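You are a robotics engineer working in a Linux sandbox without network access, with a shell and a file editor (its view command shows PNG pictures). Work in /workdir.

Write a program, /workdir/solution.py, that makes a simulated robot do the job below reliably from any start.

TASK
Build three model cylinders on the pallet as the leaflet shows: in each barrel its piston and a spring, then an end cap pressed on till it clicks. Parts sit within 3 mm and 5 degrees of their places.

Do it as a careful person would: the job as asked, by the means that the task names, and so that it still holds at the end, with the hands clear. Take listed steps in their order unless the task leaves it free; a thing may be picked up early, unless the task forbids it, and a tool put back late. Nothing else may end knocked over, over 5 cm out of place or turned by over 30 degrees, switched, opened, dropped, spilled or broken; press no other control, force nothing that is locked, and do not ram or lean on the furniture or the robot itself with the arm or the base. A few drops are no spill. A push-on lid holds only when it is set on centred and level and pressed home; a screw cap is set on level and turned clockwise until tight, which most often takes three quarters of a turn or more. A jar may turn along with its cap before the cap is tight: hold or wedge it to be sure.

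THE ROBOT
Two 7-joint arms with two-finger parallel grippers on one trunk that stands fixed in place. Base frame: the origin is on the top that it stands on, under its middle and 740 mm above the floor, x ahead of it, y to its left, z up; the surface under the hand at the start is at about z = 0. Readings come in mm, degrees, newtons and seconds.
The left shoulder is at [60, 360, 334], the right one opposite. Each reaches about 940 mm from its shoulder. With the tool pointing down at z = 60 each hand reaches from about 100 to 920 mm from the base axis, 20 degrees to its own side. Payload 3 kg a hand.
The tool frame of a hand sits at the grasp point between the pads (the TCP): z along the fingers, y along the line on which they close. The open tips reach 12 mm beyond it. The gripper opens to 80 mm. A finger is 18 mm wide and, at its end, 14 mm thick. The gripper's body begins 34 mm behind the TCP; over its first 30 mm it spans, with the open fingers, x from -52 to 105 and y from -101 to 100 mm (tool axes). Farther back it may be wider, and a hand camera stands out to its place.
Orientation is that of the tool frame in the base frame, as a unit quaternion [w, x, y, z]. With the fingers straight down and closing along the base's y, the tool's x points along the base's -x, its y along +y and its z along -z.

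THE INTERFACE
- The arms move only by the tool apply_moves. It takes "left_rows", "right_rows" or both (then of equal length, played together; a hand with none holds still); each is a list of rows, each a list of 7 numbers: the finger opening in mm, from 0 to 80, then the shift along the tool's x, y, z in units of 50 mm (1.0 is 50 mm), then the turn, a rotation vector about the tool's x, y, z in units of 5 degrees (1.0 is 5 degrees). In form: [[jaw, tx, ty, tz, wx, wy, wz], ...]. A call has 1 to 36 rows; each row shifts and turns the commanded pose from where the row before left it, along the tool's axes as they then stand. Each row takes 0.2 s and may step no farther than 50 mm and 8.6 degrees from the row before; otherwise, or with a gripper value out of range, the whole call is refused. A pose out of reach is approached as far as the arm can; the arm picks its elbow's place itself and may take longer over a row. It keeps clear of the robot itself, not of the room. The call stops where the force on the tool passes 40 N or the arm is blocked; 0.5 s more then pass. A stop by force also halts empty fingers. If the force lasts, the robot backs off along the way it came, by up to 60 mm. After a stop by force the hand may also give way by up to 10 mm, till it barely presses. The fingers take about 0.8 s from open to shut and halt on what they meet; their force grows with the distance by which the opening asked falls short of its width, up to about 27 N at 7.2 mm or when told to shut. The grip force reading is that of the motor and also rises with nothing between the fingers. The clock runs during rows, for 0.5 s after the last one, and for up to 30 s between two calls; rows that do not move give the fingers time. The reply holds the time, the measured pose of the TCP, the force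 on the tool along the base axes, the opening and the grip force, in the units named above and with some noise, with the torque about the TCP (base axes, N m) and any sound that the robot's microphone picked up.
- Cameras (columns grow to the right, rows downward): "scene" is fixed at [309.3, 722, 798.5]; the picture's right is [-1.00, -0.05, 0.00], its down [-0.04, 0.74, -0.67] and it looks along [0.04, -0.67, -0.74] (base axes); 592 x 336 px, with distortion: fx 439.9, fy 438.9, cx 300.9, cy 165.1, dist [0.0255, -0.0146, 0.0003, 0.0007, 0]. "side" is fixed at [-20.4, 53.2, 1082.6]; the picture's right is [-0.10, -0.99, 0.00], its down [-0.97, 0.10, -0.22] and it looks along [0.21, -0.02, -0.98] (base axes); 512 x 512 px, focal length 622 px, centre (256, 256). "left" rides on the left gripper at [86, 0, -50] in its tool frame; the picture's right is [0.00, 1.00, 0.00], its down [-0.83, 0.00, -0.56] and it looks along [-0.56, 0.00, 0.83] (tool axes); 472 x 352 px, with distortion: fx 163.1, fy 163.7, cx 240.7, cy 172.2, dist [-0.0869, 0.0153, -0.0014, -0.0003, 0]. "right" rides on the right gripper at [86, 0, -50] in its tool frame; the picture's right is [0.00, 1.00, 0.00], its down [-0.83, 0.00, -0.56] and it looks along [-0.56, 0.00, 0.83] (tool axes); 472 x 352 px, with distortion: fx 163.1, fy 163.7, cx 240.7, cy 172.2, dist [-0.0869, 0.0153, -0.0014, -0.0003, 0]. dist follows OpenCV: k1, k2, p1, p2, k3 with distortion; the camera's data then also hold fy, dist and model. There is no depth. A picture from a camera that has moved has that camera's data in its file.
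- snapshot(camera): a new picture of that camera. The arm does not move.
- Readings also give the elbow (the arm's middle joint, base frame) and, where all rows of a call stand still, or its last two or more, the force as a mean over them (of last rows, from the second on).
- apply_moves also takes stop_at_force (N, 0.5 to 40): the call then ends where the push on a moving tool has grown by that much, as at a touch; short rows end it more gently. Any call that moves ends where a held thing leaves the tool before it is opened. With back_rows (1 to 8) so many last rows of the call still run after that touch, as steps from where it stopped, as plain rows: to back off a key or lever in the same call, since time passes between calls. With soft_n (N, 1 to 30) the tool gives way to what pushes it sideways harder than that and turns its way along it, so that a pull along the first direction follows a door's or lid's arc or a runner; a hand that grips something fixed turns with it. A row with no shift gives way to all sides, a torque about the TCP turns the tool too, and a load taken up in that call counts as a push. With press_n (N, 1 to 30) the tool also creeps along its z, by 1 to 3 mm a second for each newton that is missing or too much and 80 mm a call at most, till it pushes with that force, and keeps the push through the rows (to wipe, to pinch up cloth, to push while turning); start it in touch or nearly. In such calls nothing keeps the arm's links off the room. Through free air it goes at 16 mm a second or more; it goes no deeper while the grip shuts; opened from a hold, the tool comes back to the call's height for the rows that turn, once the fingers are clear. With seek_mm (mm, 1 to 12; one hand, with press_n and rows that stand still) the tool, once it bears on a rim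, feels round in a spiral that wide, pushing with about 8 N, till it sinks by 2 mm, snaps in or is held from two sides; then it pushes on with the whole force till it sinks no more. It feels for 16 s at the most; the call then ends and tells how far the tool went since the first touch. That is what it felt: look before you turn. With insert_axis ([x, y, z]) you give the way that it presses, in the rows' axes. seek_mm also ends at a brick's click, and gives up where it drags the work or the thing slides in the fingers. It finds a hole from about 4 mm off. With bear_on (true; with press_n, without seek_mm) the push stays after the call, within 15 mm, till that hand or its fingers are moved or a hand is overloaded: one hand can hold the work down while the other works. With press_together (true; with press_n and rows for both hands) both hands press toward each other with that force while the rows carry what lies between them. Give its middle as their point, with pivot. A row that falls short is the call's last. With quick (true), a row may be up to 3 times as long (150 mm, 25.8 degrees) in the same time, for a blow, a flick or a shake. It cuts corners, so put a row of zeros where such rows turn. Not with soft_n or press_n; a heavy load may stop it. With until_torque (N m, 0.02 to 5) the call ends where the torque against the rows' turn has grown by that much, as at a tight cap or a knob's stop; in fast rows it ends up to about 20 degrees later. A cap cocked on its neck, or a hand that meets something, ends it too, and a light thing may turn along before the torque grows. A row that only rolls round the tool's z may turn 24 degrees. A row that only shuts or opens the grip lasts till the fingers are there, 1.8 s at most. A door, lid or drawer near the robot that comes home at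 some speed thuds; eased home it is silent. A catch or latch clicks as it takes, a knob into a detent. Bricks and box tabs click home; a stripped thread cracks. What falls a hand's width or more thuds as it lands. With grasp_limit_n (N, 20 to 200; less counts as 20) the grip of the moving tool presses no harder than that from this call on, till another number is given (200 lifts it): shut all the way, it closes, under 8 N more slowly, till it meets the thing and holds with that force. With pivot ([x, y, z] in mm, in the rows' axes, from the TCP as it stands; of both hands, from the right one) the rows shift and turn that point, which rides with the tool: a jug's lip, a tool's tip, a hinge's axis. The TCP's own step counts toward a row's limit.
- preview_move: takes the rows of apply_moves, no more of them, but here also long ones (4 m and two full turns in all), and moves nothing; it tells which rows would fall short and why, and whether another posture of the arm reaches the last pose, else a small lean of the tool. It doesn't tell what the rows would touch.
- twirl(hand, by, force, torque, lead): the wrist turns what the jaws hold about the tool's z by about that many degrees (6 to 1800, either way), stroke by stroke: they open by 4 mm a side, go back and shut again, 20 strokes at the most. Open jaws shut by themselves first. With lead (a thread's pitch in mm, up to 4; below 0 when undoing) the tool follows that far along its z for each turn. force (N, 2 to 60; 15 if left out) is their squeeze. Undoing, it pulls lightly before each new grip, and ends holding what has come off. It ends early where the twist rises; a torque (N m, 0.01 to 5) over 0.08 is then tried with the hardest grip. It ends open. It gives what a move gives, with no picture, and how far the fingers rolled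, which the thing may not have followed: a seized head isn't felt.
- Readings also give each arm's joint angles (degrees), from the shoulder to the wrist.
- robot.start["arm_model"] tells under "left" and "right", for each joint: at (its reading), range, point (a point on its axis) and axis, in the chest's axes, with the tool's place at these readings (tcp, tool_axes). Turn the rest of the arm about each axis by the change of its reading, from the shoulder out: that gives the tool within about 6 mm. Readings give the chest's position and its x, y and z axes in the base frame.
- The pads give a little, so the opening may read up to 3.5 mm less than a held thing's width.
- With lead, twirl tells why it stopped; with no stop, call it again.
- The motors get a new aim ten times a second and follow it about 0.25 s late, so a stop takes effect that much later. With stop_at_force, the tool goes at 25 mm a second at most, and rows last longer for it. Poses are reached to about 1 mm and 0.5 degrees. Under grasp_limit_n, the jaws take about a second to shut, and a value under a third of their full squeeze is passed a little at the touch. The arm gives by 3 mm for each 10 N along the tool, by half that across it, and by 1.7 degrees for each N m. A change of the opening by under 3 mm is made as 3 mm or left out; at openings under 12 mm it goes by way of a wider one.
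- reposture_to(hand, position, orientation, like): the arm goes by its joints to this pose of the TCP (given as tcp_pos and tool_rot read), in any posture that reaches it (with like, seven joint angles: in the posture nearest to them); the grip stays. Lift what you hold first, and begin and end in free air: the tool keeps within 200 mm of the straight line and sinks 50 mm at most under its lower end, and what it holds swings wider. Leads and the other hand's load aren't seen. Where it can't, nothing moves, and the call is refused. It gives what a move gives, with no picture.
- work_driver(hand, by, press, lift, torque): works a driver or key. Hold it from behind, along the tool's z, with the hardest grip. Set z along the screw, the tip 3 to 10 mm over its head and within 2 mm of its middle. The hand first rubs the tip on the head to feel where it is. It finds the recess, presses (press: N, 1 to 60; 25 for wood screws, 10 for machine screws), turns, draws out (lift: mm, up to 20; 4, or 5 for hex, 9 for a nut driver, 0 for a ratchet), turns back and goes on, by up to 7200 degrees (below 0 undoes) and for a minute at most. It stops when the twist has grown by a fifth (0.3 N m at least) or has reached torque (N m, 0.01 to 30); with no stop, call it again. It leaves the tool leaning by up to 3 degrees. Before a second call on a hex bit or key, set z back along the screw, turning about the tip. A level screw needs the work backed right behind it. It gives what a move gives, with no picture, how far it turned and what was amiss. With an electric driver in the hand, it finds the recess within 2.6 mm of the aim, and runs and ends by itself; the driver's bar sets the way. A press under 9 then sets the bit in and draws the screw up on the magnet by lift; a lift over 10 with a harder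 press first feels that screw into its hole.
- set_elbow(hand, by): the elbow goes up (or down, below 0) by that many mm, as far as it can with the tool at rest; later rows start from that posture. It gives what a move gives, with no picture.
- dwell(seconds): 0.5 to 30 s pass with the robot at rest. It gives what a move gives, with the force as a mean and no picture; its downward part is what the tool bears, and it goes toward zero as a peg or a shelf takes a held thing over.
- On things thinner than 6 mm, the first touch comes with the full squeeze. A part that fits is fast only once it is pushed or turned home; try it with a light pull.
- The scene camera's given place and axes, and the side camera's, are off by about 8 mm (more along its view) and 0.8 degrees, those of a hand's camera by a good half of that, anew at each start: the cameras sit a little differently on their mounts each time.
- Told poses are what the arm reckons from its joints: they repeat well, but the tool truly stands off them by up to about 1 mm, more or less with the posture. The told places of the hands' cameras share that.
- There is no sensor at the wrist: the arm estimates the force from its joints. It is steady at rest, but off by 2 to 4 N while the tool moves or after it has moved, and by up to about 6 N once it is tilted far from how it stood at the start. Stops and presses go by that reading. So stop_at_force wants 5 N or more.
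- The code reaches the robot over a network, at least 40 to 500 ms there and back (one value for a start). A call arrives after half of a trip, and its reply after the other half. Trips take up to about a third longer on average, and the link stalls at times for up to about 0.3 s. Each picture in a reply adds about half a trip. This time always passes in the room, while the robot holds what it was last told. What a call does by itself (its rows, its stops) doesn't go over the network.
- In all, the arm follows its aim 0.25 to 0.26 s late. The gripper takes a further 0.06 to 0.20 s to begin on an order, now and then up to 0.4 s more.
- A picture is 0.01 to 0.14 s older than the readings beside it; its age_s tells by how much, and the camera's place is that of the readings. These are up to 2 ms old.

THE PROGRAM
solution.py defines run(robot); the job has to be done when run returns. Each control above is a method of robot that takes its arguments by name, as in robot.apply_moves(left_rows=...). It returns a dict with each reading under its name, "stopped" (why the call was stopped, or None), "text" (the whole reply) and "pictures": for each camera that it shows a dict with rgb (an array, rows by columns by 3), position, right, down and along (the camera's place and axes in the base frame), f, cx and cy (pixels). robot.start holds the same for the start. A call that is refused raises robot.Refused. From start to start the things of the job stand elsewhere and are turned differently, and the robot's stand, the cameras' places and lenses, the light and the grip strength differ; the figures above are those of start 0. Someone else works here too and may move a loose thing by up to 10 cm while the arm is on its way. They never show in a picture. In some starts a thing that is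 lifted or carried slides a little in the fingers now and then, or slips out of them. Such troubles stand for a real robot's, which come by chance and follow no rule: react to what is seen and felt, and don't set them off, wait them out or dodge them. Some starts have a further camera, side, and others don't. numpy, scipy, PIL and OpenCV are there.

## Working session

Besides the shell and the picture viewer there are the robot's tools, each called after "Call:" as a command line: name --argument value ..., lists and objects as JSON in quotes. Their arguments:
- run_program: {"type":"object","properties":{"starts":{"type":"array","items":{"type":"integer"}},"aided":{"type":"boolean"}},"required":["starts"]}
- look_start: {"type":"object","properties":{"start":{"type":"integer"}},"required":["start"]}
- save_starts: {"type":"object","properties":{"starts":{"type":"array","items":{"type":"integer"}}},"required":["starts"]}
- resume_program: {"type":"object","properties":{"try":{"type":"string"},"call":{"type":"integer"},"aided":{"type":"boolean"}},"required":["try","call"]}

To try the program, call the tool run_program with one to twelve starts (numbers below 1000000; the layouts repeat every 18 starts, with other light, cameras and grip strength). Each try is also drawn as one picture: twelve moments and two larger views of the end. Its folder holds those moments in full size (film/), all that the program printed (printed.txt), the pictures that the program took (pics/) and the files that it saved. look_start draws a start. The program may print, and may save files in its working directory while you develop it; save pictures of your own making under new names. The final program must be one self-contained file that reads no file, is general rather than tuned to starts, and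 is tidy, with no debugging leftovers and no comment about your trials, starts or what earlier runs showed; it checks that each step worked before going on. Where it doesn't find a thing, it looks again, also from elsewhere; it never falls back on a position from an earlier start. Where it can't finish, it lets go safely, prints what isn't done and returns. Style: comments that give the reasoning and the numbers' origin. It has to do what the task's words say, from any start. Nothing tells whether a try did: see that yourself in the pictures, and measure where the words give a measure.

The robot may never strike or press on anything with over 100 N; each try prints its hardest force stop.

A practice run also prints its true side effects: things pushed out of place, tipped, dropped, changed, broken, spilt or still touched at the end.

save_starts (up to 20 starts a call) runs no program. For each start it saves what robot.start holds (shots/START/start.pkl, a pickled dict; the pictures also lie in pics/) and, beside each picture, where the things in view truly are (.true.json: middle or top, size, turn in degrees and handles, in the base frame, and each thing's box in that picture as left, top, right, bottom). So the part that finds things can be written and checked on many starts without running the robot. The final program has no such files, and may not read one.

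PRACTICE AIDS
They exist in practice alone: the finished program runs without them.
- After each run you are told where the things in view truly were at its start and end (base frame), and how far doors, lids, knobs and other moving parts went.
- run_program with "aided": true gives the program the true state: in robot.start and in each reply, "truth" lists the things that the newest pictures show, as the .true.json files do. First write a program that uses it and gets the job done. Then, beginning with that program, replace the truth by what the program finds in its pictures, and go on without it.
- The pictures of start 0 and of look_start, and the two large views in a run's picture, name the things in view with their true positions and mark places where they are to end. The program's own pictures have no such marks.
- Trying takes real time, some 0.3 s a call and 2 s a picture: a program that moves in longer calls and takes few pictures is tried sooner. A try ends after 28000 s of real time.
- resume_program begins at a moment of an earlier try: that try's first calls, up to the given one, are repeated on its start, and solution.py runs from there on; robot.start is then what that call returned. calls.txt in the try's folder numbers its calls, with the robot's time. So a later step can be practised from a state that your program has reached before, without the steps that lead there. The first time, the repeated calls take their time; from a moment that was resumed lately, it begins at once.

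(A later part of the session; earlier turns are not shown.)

```bash
cd /workdir && cat solution.py; ls runs; for r in runs/01[3-6]*; do echo == $r; cut -c1-200 $r/printed.txt | head -40; done
```

```text
import numpy as np
from scipy.spatial.transform import Rotation
def run(robot):
    def show(tag, r):
        print(tag, r['right_tcp_pos'], r['right_force'], r['right_grip_width'], 'snap' in r['text'], (r['stopped'] or '')[:40])
    def truth():
        t = robot.snapshot(camera='right')['truth']
        print([(x['name'][-6:], x['centre'], x['tilt'], x['foot_top_z']) for x in t if abs(x['centre'][0]-261)<8 and abs(x['centre'][1]-83)<8 and ('cap' in x['name'] or 'barrel' in x['name'])])
    r = robot.start
    R = Rotation.from_quat(np.roll(r['right_tool_rot'], -1)).as_matrix()
    inward = np.array([60, -360, 0]) - np.array(r['right_tcp_pos']); inward[2] = 0; inward /= np.linalg.norm(inward)
    def row(d, j=0): return [j, *map(float, R.T @ d / 50), 0, 0, 0]
    Z = np.array([0,0,1.])
    r = robot.apply_moves(right_rows=[row(0*Z, 44)]); show('open', r); truth()
    r = robot.apply_moves(right_rows=[row(4*Z, 44)]); show('up', r)
    r = robot.apply_moves(right_rows=[row(0*Z, 0)]); show('shut', r); truth()
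    g = .25
    for k in range(6):
        r = robot.apply_moves(right_rows=[row((-Z + g*inward) * .4)]*5, stop_at_force=35); show((g, k), r)
    truth()
    r = robot.apply_moves(right_rows=[row(-(-Z + g*inward) * 1.5)]*6); show('back', r)
    r = robot.apply_moves(right_rows=[[46,0,0,0,0,0,0]]); show('open', r); truth()
002_start1
003_start0
004_start0
005_start0
005_start1
005_start13
005_start16
005_start2
005_start7
006_start0
007_start0
008_start0
009_start0
010_start0
011_start2
011_start4
012_start1
012_start10
012_start11
012_start13
012_start2
012_start3
012_start4
012_start5
012_start6
012_start7
012_start8
012_start9
013_start2
014_start2
015_start2
016_start2
== runs/013_start2
[('barrel', [261.0, 84.0, 63.0], 0, [47.0, 79.0]), ('piston', [261.0, 84.0, 73.0], 0, [51.0, 95.0]), ('spring', [260.0, 84.0, 67.0], 0, [59.0, 76.0]), ('nd cap', [262.0, 84.0, 84.0], 0, [78.0, 90.0])]
15 [261.4, 85.2, 91.9] [-0.9, -1.8, 16.4] 34.8 False 
[('barrel', [261.0, 84.0, 63.0], 0, [47.0, 79.0]), ('piston', [261.0, 84.0, 73.0], 0, [51.0, 95.0]), ('spring', [260.0, 84.0, 67.0], 0, [59.0, 76.0]), ('nd cap', [261.0, 85.0, 83.0], 0, [77.0, 90.0])]
20 [261.6, 85.2, 90.9] [-0.9, -3.8, 20.1] 34.8 True 
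[('barrel', [261.0, 84.0, 63.0], 0, [47.0, 79.0]), ('piston', [261.0, 84.0, 73.0], 0, [51.0, 95.0]), ('spring', [260.0, 85.0, 67.0], 0, [59.0, 76.0]), ('nd cap', [261.0, 84.0, 82.0], 0, [76.0, 89.0])]
== runs/014_start2
[('barrel', [261.0, 84.0, 63.0], 0, [47.0, 79.0]), ('piston', [261.0, 84.0, 73.0], 0, [51.0, 95.0]), ('nd cap', [262.0, 84.0, 84.0], 0, [78.0, 90.0])]
25 [261.4, 85.5, 91.1] [-1.4, -5.2, 26.1] 34.8 False 
[('barrel', [261.0, 84.0, 63.0], 0, [47.0, 79.0]), ('piston', [261.0, 84.0, 73.0], 0, [51.0, 95.0]), ('nd cap', [261.0, 85.0, 83.0], 0, [77.0, 89.0])]
open [261.1, 85.4, 91.6] [-0.9, 1.0, 0.1] 45.8 True 
[('barrel', [261.0, 84.0, 63.0], 0, [47.0, 79.0]), ('piston', [261.0, 84.0, 73.0], 0, [51.0, 95.0]), ('nd cap', [261.0, 85.0, 84.0], 0, [78.0, 90.0])]
touch [260.4, 85.0, 103.0] [-1.4, 0.6, 1.6] 21.1 False stopped in row 3 (right hand): the force
[('barrel', [263.0, 82.0, 65.0], 7, [47.0, 83.0]), ('piston', [264.0, 82.0, 75.0], 4, [52.0, 98.0]), ('nd cap', [265.0, 81.0, 86.0], 7, [77.0, 94.0])]
15 [259.8, 86.3, 102.6] [-4.2, -0.3, 16.5] 21.1 False 
[('barrel', [263.0, 82.0, 64.0], 4, [46.0, 81.0]), ('piston', [263.0, 82.0, 74.0], 3, [52.0, 97.0]), ('nd cap', [264.0, 82.0, 85.0], 5, [77.0, 93.0])]
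20 [259.9, 86.3, 102.6] [-5.6, 0.4, 19.6] 21.1 False 
[('barrel', [263.0, 82.0, 64.0], 4, [46.0, 81.0]), ('piston', [264.0, 82.0, 74.0], 3, [52.0, 97.0]), ('nd cap', [265.0, 82.0, 85.0], 5, [77.0, 93.0])]
25 [259.6, 86.8, 102.3] [-6.4, -0.4, 25.1] 20.9 False 
[('barrel', [263.0, 83.0, 64.0], 4, [46.0, 81.0]), ('piston', [264.0, 83.0, 74.0], 2, [51.0, 96.0]), ('nd cap', [264.0, 82.0, 84.0], 4, [77.0, 92.0])]
30 [259.5, 86.8, 102.2] [-6.6, 0.5, 30.2] 20.9 False 
[('barrel', [263.0, 83.0, 63.0], 3, [46.0, 81.0]), ('piston', [264.0, 83.0, 74.0], 2, [51.0, 96.0]), ('nd cap', [264.0, 82.0, 84.0], 4, [77.0, 92.0])]
== runs/015_start2
(0.25, 0) [261.0, 84.3, 92.9] [0.5, 0.7, 11.2] 35.0 False 
(0.25, 1) [260.5, 83.7, 91.7] [1.2, 0.8, 14.5] 34.8 False 
(0.25, 2) [260.6, 83.9, 91.1] [-0.1, -0.7, 19.4] 34.8 False 
[('barrel', [261.0, 84.0, 63.0], 0, [47.0, 79.0]), ('nd cap', [261.0, 84.0, 83.0], 0, [76.0, 89.0])]
back [260.9, 83.5, 93.1] [-0.3, -0.4, 0.1] 34.8 False 
(0, 0) [261.2, 84.7, 91.9] [0.1, -2.1, 8.1] 34.8 False 
(0, 1) [261.0, 84.4, 90.9] [-0.4, -3.8, 15.0] 34.8 True 
(0, 2) [261.0, 84.6, 90.8] [-0.6, -4.5, 19.5] 34.8 False 
[('barrel', [261.0, 84.0, 63.0], 0, [47.0, 79.0]), ('nd cap', [261.0, 84.0, 82.0], 0, [76.0, 89.0])]
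back [260.7, 83.5, 92.8] [0.2, 0.2, -2.0] 34.8 False 
(0.4, 0) [260.2, 83.2, 91.1] [0.2, 2.0, 5.5] 34.8 False 
(0.4, 1) [260.2, 83.0, 91.0] [-0.3, 2.5, 13.1] 34.8 False 
(0.4, 2) [260.1, 82.6, 90.7] [1.3, 3.6, 18.2] 34.8 False 
[('barrel', [260.0, 82.0, 63.0], 0, [47.0, 79.0]), ('nd cap', [260.0, 82.0, 83.0], 0, [76.0, 89.0])]
back [261.4, 83.4, 92.9] [-1.1, -0.1, -0.7] 34.8 False 
open [261.4, 83.5, 93.0] [-1.1, -0.2, 0.2] 45.8 False 
[('barrel', [262.0, 83.0, 63.0], 0, [47.0, 79.0]), ('nd cap', [262.0, 83.0, 83.0], 0, [77.0, 89.0])]
== runs/016_start2
open [261.4, 84.4, 93.2] [-0.8, 0.4, 0.2] 43.9 False 
[('barrel', [261.0, 84.0, 63.0], 0, [47.0, 79.0]), ('nd cap', [262.0, 84.0, 84.0], 0, [78.0, 90.0])]
up [261.2, 84.1, 97.4] [0.2, -0.4, -1.3] 43.9 False 
shut [261.2, 84.2, 97.3] [0.1, -0.4, -1.1] 34.8 False 
[('barrel', [261.0, 84.0, 63.0], 0, [47.0, 79.0]), ('nd cap', [261.0, 84.0, 84.0], 0, [78.0, 90.0])]
(0.25, 0) [260.7, 84.0, 97.1] [1.1, 0.1, 4.1] 34.8 False 
(0.25, 1) [260.8, 84.3, 96.9] [0.0, -0.5, 9.6] 34.8 False 
(0.25, 2) [260.9, 84.6, 96.8] [-0.1, -1.1, 12.9] 34.8 False 
(0.25, 3) [260.4, 84.0, 94.7] [1.0, -0.4, 15.6] 34.6 True 
(0.25, 4) [260.2, 84.0, 94.7] [1.0, -0.5, 17.6] 34.6 False 
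(0.25, 5) [260.2, 84.1, 94.6] [0.6, -2.2, 24.1] 34.6 False 
[('barrel', [260.0, 84.0, 63.0], 0, [47.0, 79.0]), ('nd cap', [260.0, 84.0, 82.0], 0, [76.0, 88.0])]
back [260.5, 84.3, 94.9] [-0.9, -1.0, 2.7] 34.6 False 
open [260.6, 84.3, 93.7] [-0.4, -0.1, -0.7] 46.5 False 
[('barrel', [261.0, 84.0, 63.0], 0, [47.0, 79.0]), ('nd cap', [261.0, 84.0, 83.0], 0, [77.0, 89.0])]
```

```bash
cd /workdir && grep -h "preview" runs/012_start*/log.txt | sed 's/^\[[0-9]*\]//; s/[0-9.-]\+/N/g' | cut -c1-150 | sort | uniq -c | sort -rn | head; grep "EVENT stopped\|EVENT None" runs/012_start*/log.txt | cut -c1-220; for r in runs/012_start*; do echo $r $(tail -1 $r/log.txt); done; cat runs/012_start1/calls.txt | sed -n '1,6p'
```

```text
     89    preview right hand would fall short: row N (row N: the arm would meet the robot's body; short by N mm and N degrees; another posture of the arm rea
     35    preview left hand would fall short: row N, N, N, N, N (row N: the arm would meet the other arm; short by N mm and N degrees; no clear posture reach
     30    preview left hand would fall short: row N, N, N (row N: the arm would meet the other arm; short by N mm and N degrees; no clear posture reaches the
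     18    preview left hand would fall short: row N, N (row N: the arm would meet the other arm; short by N mm and N degrees; no clear posture reaches the la
     14    preview left hand would fall short: row N (row N: the arm would meet the robot's body; short by N mm and N degrees; no clear posture reaches the la
     13    preview right hand would fall short: row N, N (row N: the arm would meet the robot's body; short by N mm and N degrees; no clear posture reaches th
      9    preview left hand would fall short: row N, N, N (row N: the arm would meet the other arm; short by N mm and N degrees; another posture of the arm r
      8    preview left hand would fall short: row N (row N: the arm would meet the other arm; short by N mm and N degrees; no clear posture reaches the last 
      5    preview right hand would fall short: row N, N, N (row N: the arm would meet the other arm; short by N mm and N degrees; no clear posture reaches th
      5    preview left hand would fall short: row N, N (row N: the arm would meet the other arm; short by N mm and N degrees; another posture of the arm reac
runs/012_start3/log.txt:[182] EVENT stopped in row 8 (left hand): the held thing left the tool; the commanded pose is now the measured one ['heard: thud']
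runs/012_start6/log.txt:[182] EVENT stopped in row 3 (left hand): the force on the tool passed its limit at 45 N (the readings are from after the stop); the commanded pose is now the measured one []
runs/012_start6/log.txt:[507] EVENT stopped in row 3 (left hand): the held thing left the tool; the commanded pose is now the measured one []
runs/012_start7/log.txt:[149] EVENT stopped in row 8 (left hand): the held thing left the tool; the commanded pose is now the measured one ['heard: thud']
runs/012_start7/log.txt:[258] EVENT stopped in row 7 (left hand): the held thing left the tool; the commanded pose is now the measured one ['heard: thud']
runs/012_start1 [357] real 620.75 cpu 40.51
runs/012_start10 [402] real 668.4 cpu 25.2
runs/012_start11 [350] real 633.13 cpu 35.93
runs/012_start13 [298] real 440.3 cpu 21.36
runs/012_start2 [524] real 831.1 cpu 40.87
runs/012_start3 [266] real 413.87 cpu 11.98
runs/012_start4 [458] real 736.69 cpu 22.86
runs/012_start5 [362] real 424.3 cpu 32.65
runs/012_start6 [788] real 1216.85 cpu 45.27
runs/012_start7 [464] real 839.76 cpu 75.97
runs/012_start8 [384] real 656.8 cpu 24.48
runs/012_start9 [403] real 698.03 cpu 39.68
1 0.8 s apply_moves
2 1.6 s apply_moves
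3 6.0 s apply_moves
4 7.8 s apply_moves
5 7.9 s snapshot
6 9.5 s apply_moves
```

```bash
cd /workdir && grep -n "preview" runs/012_start*/log.txt | cut -c1-230 | head -30; grep -h "grasp" runs/012_start*/log.txt | awk '$NF>1' | cut -c1-120
```

```text
runs/012_start1/log.txt:240:[239]   preview left hand would fall short: row 8, 9 (row 8: the arm would meet the robot's body; short by 21.0 mm and 0.0 degrees; no clear posture reaches the last 
runs/012_start1/log.txt:277:[279]   preview left hand would fall short: row 6, 7 (row 6: the arm would meet the robot's body; short by 21.0 mm and 0.0 degrees; no clear posture reaches the last 
runs/012_start1/log.txt:278:[280]   preview left hand would fall short: row 7 (row 7: the arm would meet the robot's body; short by 35.0 mm and 0.0 degrees; no clear posture reaches the last pos
runs/012_start11/log.txt:185:[187]   preview right hand would fall short: row 7 (row 7: the arm would meet the robot's body; short by 64.0 mm and 0.0 degrees; no clear posture reaches the last po
runs/012_start11/log.txt:186:[188]   preview right hand would fall short: row 7 (row 7: the arm would meet the robot's body; short by 63.0 mm and 0.0 degrees; no clear posture reaches the last po
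runs/012_start13/log.txt:207:[212]   preview left hand would fall short: row 3, 4, 5, 6, 7 (row 3: the arm would meet the other arm; short by 39.0 mm and 2.0 degrees; no clear posture reaches the
runs/012_start13/log.txt:211:[216]   preview left hand would fall short: row 3, 4, 5, 6, 7 (row 3: the arm would meet the other arm; short by 17.0 mm and 1.0 degrees; no clear posture reaches the
runs/012_start13/log.txt:215:[220]   preview left hand would fall short: row 3, 4, 5, 6, 7 (row 3: the arm would meet the other arm; short by 30.0 mm and 1.0 degrees; no clear posture reaches the
runs/012_start13/log.txt:219:[224]   preview left hand would fall short: row 3, 4, 5, 6, 7 (row 3: the arm would meet the other arm; short by 28.0 mm and 1.0 degrees; no clear posture reaches the
runs/012_start13/log.txt:221:[226]   preview left hand would fall short: row 3, 4, 5, 6, 7 (row 3: the arm would meet the other arm; short by 17.0 mm and 1.0 degrees; no clear posture reaches the
runs/012_start13/log.txt:225:[230]   preview left hand would fall short: row 3, 4, 5, 6, 7 (row 3: the arm would meet the other arm; short by 94.0 mm and 4.0 degrees; no clear posture reaches the
runs/012_start13/log.txt:227:[232]   preview left hand would fall short: row 3, 4, 5, 6, 7 (row 3: the arm would meet the other arm; short by 97.0 mm and 2.0 degrees; no clear posture reaches the
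runs/012_start13/log.txt:229:[234]   preview left hand would fall short: row 3, 4, 5, 6, 7 (row 3: the arm would meet the other arm; short by 97.0 mm and 5.0 degrees; no clear posture reaches the
runs/012_start13/log.txt:233:[238]   preview left hand would fall short: row 3, 4, 5, 6, 7 (row 3: the arm would meet the other arm; short by 24.0 mm and 4.0 degrees; no clear posture reaches the
runs/012_start13/log.txt:235:[240]   preview left hand would fall short: row 3, 4, 5, 6, 7 (row 3: the arm would meet the other arm; short by 84.0 mm and 1.0 degrees; no clear posture reaches the
runs/012_start13/log.txt:237:[242]   preview left hand would fall short: row 3, 4, 5, 6, 7 (row 3: the arm would meet the other arm; short by 86.0 mm and 2.0 degrees; no clear posture reaches the
runs/012_start13/log.txt:239:[244]   preview left hand would fall short: row 3, 4, 5, 6, 7 (row 3: the arm would meet the other arm; short by 108.0 mm and 19.0 degrees; no clear posture reaches t
runs/012_start13/log.txt:241:[246]   preview left hand would fall short: row 3, 4, 5, 6, 7 (row 3: the arm would meet the other arm; short by 110.0 mm and 21.0 degrees; no clear posture reaches t
runs/012_start13/log.txt:243:[248]   preview left hand would fall short: row 3, 4, 5, 6, 7 (row 3: the arm would meet the other arm; short by 97.0 mm and 4.0 degrees; no clear posture reaches the
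runs/012_start13/log.txt:245:[250]   preview left hand would fall short: row 3, 4, 5, 6, 7 (row 3: the arm would meet the other arm; short by 85.0 mm and 2.0 degrees; no clear posture reaches the
runs/012_start13/log.txt:247:[252]   preview left hand would fall short: row 3, 4, 5, 6, 7 (row 3: the arm would meet the other arm; short by 95.0 mm and 2.0 degrees; no clear posture reaches the
runs/012_start13/log.txt:249:[254]   preview left hand would fall short: row 3, 4, 5, 6, 7 (row 3: the arm would meet the other arm; short by 105.0 mm and 20.0 degrees; no clear posture reaches t
runs/012_start13/log.txt:251:[256]   preview left hand would fall short: row 3, 4, 5, 6, 7 (row 3: the arm would meet the other arm; short by 97.0 mm and 5.0 degrees; no clear posture reaches the
runs/012_start13/log.txt:253:[258]   preview left hand would fall short: row 3, 4, 5, 6, 7 (row 3: the arm would meet the other arm; short by 103.0 mm and 19.0 degrees; no clear posture reaches t
runs/012_start13/log.txt:255:[260]   preview left hand would fall short: row 3, 4, 5, 6, 7 (row 3: the arm would meet the other arm; short by 102.0 mm and 21.0 degrees; no clear posture reaches t
runs/012_start13/log.txt:260:[265]   preview left hand would fall short: row 3, 4, 5, 6, 7 (row 3: the arm would meet the other arm; short by 91.0 mm and 3.0 degrees; no clear posture reaches the
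runs/012_start13/log.txt:262:[267]   preview left hand would fall short: row 3, 4, 5, 6, 7 (row 3: the arm would meet the other arm; short by 95.0 mm and 2.0 degrees; no clear posture reaches the
runs/012_start13/log.txt:264:[269]   preview left hand would fall short: row 3, 4, 5, 6, 7 (row 3: the arm would meet the other arm; short by 95.0 mm and 5.0 degrees; no clear posture reaches the
runs/012_start13/log.txt:268:[273]   preview left hand would fall short: row 3, 4, 5, 6, 7 (row 3: the arm would meet the other arm; short by 22.0 mm and 4.0 degrees; no clear posture reaches the
runs/012_start13/log.txt:270:[275]   preview left hand would fall short: row 3, 4, 5, 6, 7 (row 3: the arm would meet the other arm; short by 100.0 mm and 1.0 degrees; no clear posture reaches th
[240] grasp spring [276. 505.   0.] left 20 15 13
[281] grasp spring [ 172. -269.    0.] left -120 -15 13
[348] grasp cap [295. 438.   0.] right 50 -15 13
    self.put_down(grasp.arm, site)
[264] grasp spring [ 189. -340.    0.] right 10 53 13
[356] grasp cap [ 307. -406.    0.] right -10 22 13
[216] grasp spring [470. 351.   0.] left 0 0 13
[341] grasp cap [355. 396.   0.] right 50 -8 13
    self.put_down(grasp.arm, site)
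[109] grasp silver barrel [ 352. -450.    0.] right -10 8 13
[194] grasp brass piston [119. -36.   0.] right 20 48 13
[167] grasp nylon piston [ 143. -246.    0.] right 40 53 13
[193] grasp nylon piston [ 140.  -224.7    0. ] left -90 -8 13
[216] grasp nylon piston [ 140.  -224.7    0. ] left -90 -8 13
[239] grasp nylon piston [ 140.  -224.7    0. ] left -90 -8 13
[262] grasp nylon piston [ 140.  -224.7    0. ] left -90 -8 13
[285] grasp nylon piston [ 140.  -224.7    0. ] left -90 -8 13
[308] grasp nylon piston [ 140.  -224.7    0. ] left -90 -8 13
[331] grasp nylon piston [ 140.  -224.7    0. ] left -90 -8 13
[354] grasp nylon piston [ 140.  -224.7    0. ] left -90 -8 13
[377] grasp nylon piston [ 140.  -224.7    0. ] left -90 -8 13
    elif self.insert(grasp.arm, site):
[164] grasp nylon piston [94. 50.  0.] right 40 53 13
[293] grasp spring [208. 318.   0.] right 140 -8 13
[361] grasp cap [249. 478.   0.] left 20 29 13
[415] grasp cap [412. -34.   0.] right 0 22 13
[189] grasp brass piston [77. 58.  0.] right 50 53 13
[230] grasp brass piston [251. -69.   0.] left -80 22 13
[261] grasp brass piston [251. -69.   0.] left -80 22 13
[422] grasp cap [211. 371.   0.] left 0 48 13
[343] grasp cap [307. 428.   0.] left 10 22 13
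[170] grasp nylon piston [ 492. -140.    0.] right 60 -15 13
[291] grasp spring [188.  49.   0.] right 160 15 13
[297] grasp spring [188.  49.   0.] right 160 15 13
[303] grasp spring [188.  49.   0.] right 160 15 13
[309] grasp spring [188.  49.   0.] right 160 15 13
[315] grasp spring [188.  49.   0.] right 160 15 13
[321] grasp spring [188.  49.   0.] right 160 15 13
[327] grasp spring [188.  49.   0.] right 160 15 13
[333] grasp spring [188.  49.   0.] right 160 15 13
[339] grasp spring [188.  49.   0.] right 160 15 13
[345] grasp spring [188.  49.   0.] right 160 15 13
```

```bash
cd /workdir && dev/L 012_start9 286 304 210; echo; dev/L 012_start13 190 211 200; echo; dev/L 012_start4 186 216 200 | head -30
```

```text
[287]  l 3 [320.6 17.0 109.3] F [1.9 -0.7 0.6] w 26.4 q [38 6 13 150 -3 23 10] t 393.5  
[288] SEATED ('spring' array([-1.   0.   0.5]) 0)
[289]  l 23 [285.5 409.9 720.2] F [1.8 -1.0 -0.4] w 30.4 q [5 -58 -4 113 -10 94 10] t 401.0  
[290]  r 8 [438.9 -359.7 371.2] F [0.9 -0.4 -1.1] w 27.3 q [-2 -31 2 143 1 67 -1] t 403.9  
[291] grasp spring [188.  49.   0.] right 160 15 13
[293]  r 12 [292.6 -410.3 719.1] F [-0.8 1.4 -1.8] w 31.3 q [-7 -56 -1 113 -2 93 2] t 410.7  
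[294]  l 9 [440.8 361.5 369.1] F [-0.3 1.2 -0.7] w 30.4 q [11 -31 -10 143 -6 67 5] t 413.2  
[295]  l 12 [290.0 410.4 721.1] F [2.1 -1.2 -1.5] w 30.4 q [5 -57 -4 112 -10 95 10] t 416.3  
[296]  r 8 [440.4 -359.7 371.7] F [0.0 0.3 -3.0] w 31.3 q [-2 -31 1 143 1 67 0] t 419.2  
[297] grasp spring [188.  49.   0.] right 160 15 13
[299]  r 12 [291.4 -410.5 719.7] F [-1.8 -0.5 -0.3] w 31.3 q [-8 -56 -1 113 -2 93 2] t 426.2  
[300]  l 9 [442.1 360.8 369.2] F [1.0 -2.1 1.3] w 30.4 q [12 -31 -10 143 -6 67 5] t 428.7  
[301]  l 12 [289.2 410.9 720.6] F [1.3 1.8 2.1] w 30.4 q [5 -57 -4 113 -10 94 10] t 431.8  
[302]  r 8 [439.0 -359.4 370.3] F [-1.4 0.4 -1.2] w 31.3 q [-2 -31 2 144 1 67 -1] t 434.8  
[303] grasp spring [188.  49.   0.] right 160 15 13

[190]  r 4 [261.2 -73.8 154.5] F [-1.2 0.3 -2.0] w 19.8 q [41 -13 14 164 6 28 4] t 228.5  
[192]  r 3 [322.0 -13.5 108.9] F [0.4 -1.2 1.1] w 19.8 q [38 7 13 149 -3 23 10] t 229.8  
[193] SEATED ('nylon piston' array([1. 0. 0.]) 0)
[194] grasp brass piston [119. -36.   0.] right 20 48 13
[196]  r 13 [138.2 -29.0 75.9] F [3.5 -0.7 0.7] w 23.9 q [40 19 20 142 27 60 20] t 234.7  
[198]  r 2 [173.9 -16.0 91.9] F [1.7 -0.7 -1.0] w 23.9 q [39 19 19 137 24 65 20] t 235.7  
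[199]  r 2 [147.4 -25.3 66.3] F [1.6 0.0 0.5] w 23.9 q [40 21 20 140 26 60 20] t 236.7  
[201]  r 11 [124.3 -34.6 44.9] F [1.4 0.4 0.4] w 23.9 q [41 23 21 143 28 55 19] t 239.5  
[203]  r 1 [124.4 -34.5 45.0] F [1.6 0.3 0.6] w 8.7 q [41 23 21 143 27 55 19] t 240.6  
[206]  r 16 [161.3 73.7 58.4] F [0.6 -1.2 -1.2] w 8.7 q [28 58 54 106 -36 94 26] t 246.3  
[207]  r 8 [160.9 74.7 45.1] F [0.1 -1.6 -0.4] w 8.7 q [28 60 54 105 -38 93 27] t 248.8 STOP 8: touch
[208]  r 1 [160.9 74.7 45.1] F [0.3 -1.8 -0.8] w 19.8 q [28 60 54 105 -38 93 27] t 249.8  
[209]  r 4 [168.8 118.3 84.9] F [-1.1 -1.5 -0.1] w 19.8 q [33 59 54 95 -35 100 24] t 251.2  
[210]  r 29 [178.5 177.1 210.6] F [-0.6 -1.9 -0.4] w 23.9 q [34 70 76 74 -44 125 30] t 253.9  
[211]  l 9 [439.5 359.0 369.1] F [1.2 0.7 0.7] w 20.1 q [4 -31 -4 143 -2 67 2] t 256.3  

[186]  l 3 [198.3 -257.3 63.9] F [-0.7 -0.2 1.1] w 24.1 q [60 38 17 107 -17 36 -11] t 248.9  
[188]  l 8 [196.9 -257.7 41.9] F [-1.1 0.4 0.4] w 24.1 q [61 41 16 106 -18 34 -10] t 251.3  
[190]  l 1 [197.4 -257.6 42.1] F [-1.8 0.7 0.4] w 9.1 q [61 41 16 106 -18 34 -10] t 252.6  
[193]  l 12 [322.2 -84.3 151.0] F [-0.9 0.0 -0.1] w 9.1 q [48 11 10 134 -3 34 16] t 255.9  
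[195]  l 5 [261.7 -25.2 128.4] F [-1.6 -0.8 -0.4] w 9.1 q [49 4 12 150 -1 26 18] t 257.6  
[197]  l 3 [260.5 -25.8 126.7] F [-1.0 -1.2 -0.7] w 9.1 q [49 4 12 150 -2 25 18] t 259.0  
[198]  l 4 [261.9 -26.0 127.1] F [-2.4 0.9 0.5] w 9.1 q [49 4 12 149 -2 25 18] t 260.3  
[199]  l 3 [260.7 -25.3 126.4] F [-0.1 -0.1 1.2] w 9.1 q [49 4 12 150 -2 25 18] t 261.5  
[200]  l 4 [260.7 -25.3 126.6] F [-1.2 0.1 0.6] w 9.1 q [49 4 13 150 -2 25 18] t 262.9  
[201]  l 18 [260.9 -25.4 93.1] F [-0.9 1.1 0.7] w 9.1 q [49 10 11 149 -5 20 21] t 267.2  
[201] lower piston short 0.21 None
[202]  l 1 [260.8 -25.5 93.1] F [-1.8 -0.1 -0.1] w 19.9 q [49 10 11 149 -5 20 21] t 268.2  
[203]  l 3 [260.6 -25.7 152.9] F [-0.1 0.2 -0.2] w 19.9 q [48 0 13 149 0 30 17] t 269.4  
[205]  l 3 [322.9 -84.7 110.2] F [-1.2 1.3 -1.2] w 19.9 q [50 17 8 134 -4 29 17] t 270.7  
[206] SEATED ('nylon piston' array([ 0. -1.  0.]) 0)
[207] grasp brass piston [ 313. -190.    0.] left -50 0 1
[209]  l 11 [366.1 -255.6 74.5] F [0.8 -0.1 1.2] w 24.1 q [55 44 9 93 -9 43 18] t 274.4  
[211]  l 3 [313.5 -191.6 112.1] F [-1.2 0.3 -0.6] w 24.1 q [55 28 10 114 -8 37 21] t 276.5  
[212]  l 3 [313.6 -189.3 64.8] F [-0.7 0.3 0.5] w 24.1 q [55 33 9 114 -9 32 21] t 277.7  
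[214]  l 8 [312.0 -190.1 41.5] F [-0.8 0.6 1.0] w 24.1 q [55 36 9 113 -10 30 22] t 280.0  
[216]  l 1 [312.0 -190.0 41.5] F [-2.3 0.8 1.6] w 9.1 q [56 36 9 113 -10 31 22] t 281.1  
```

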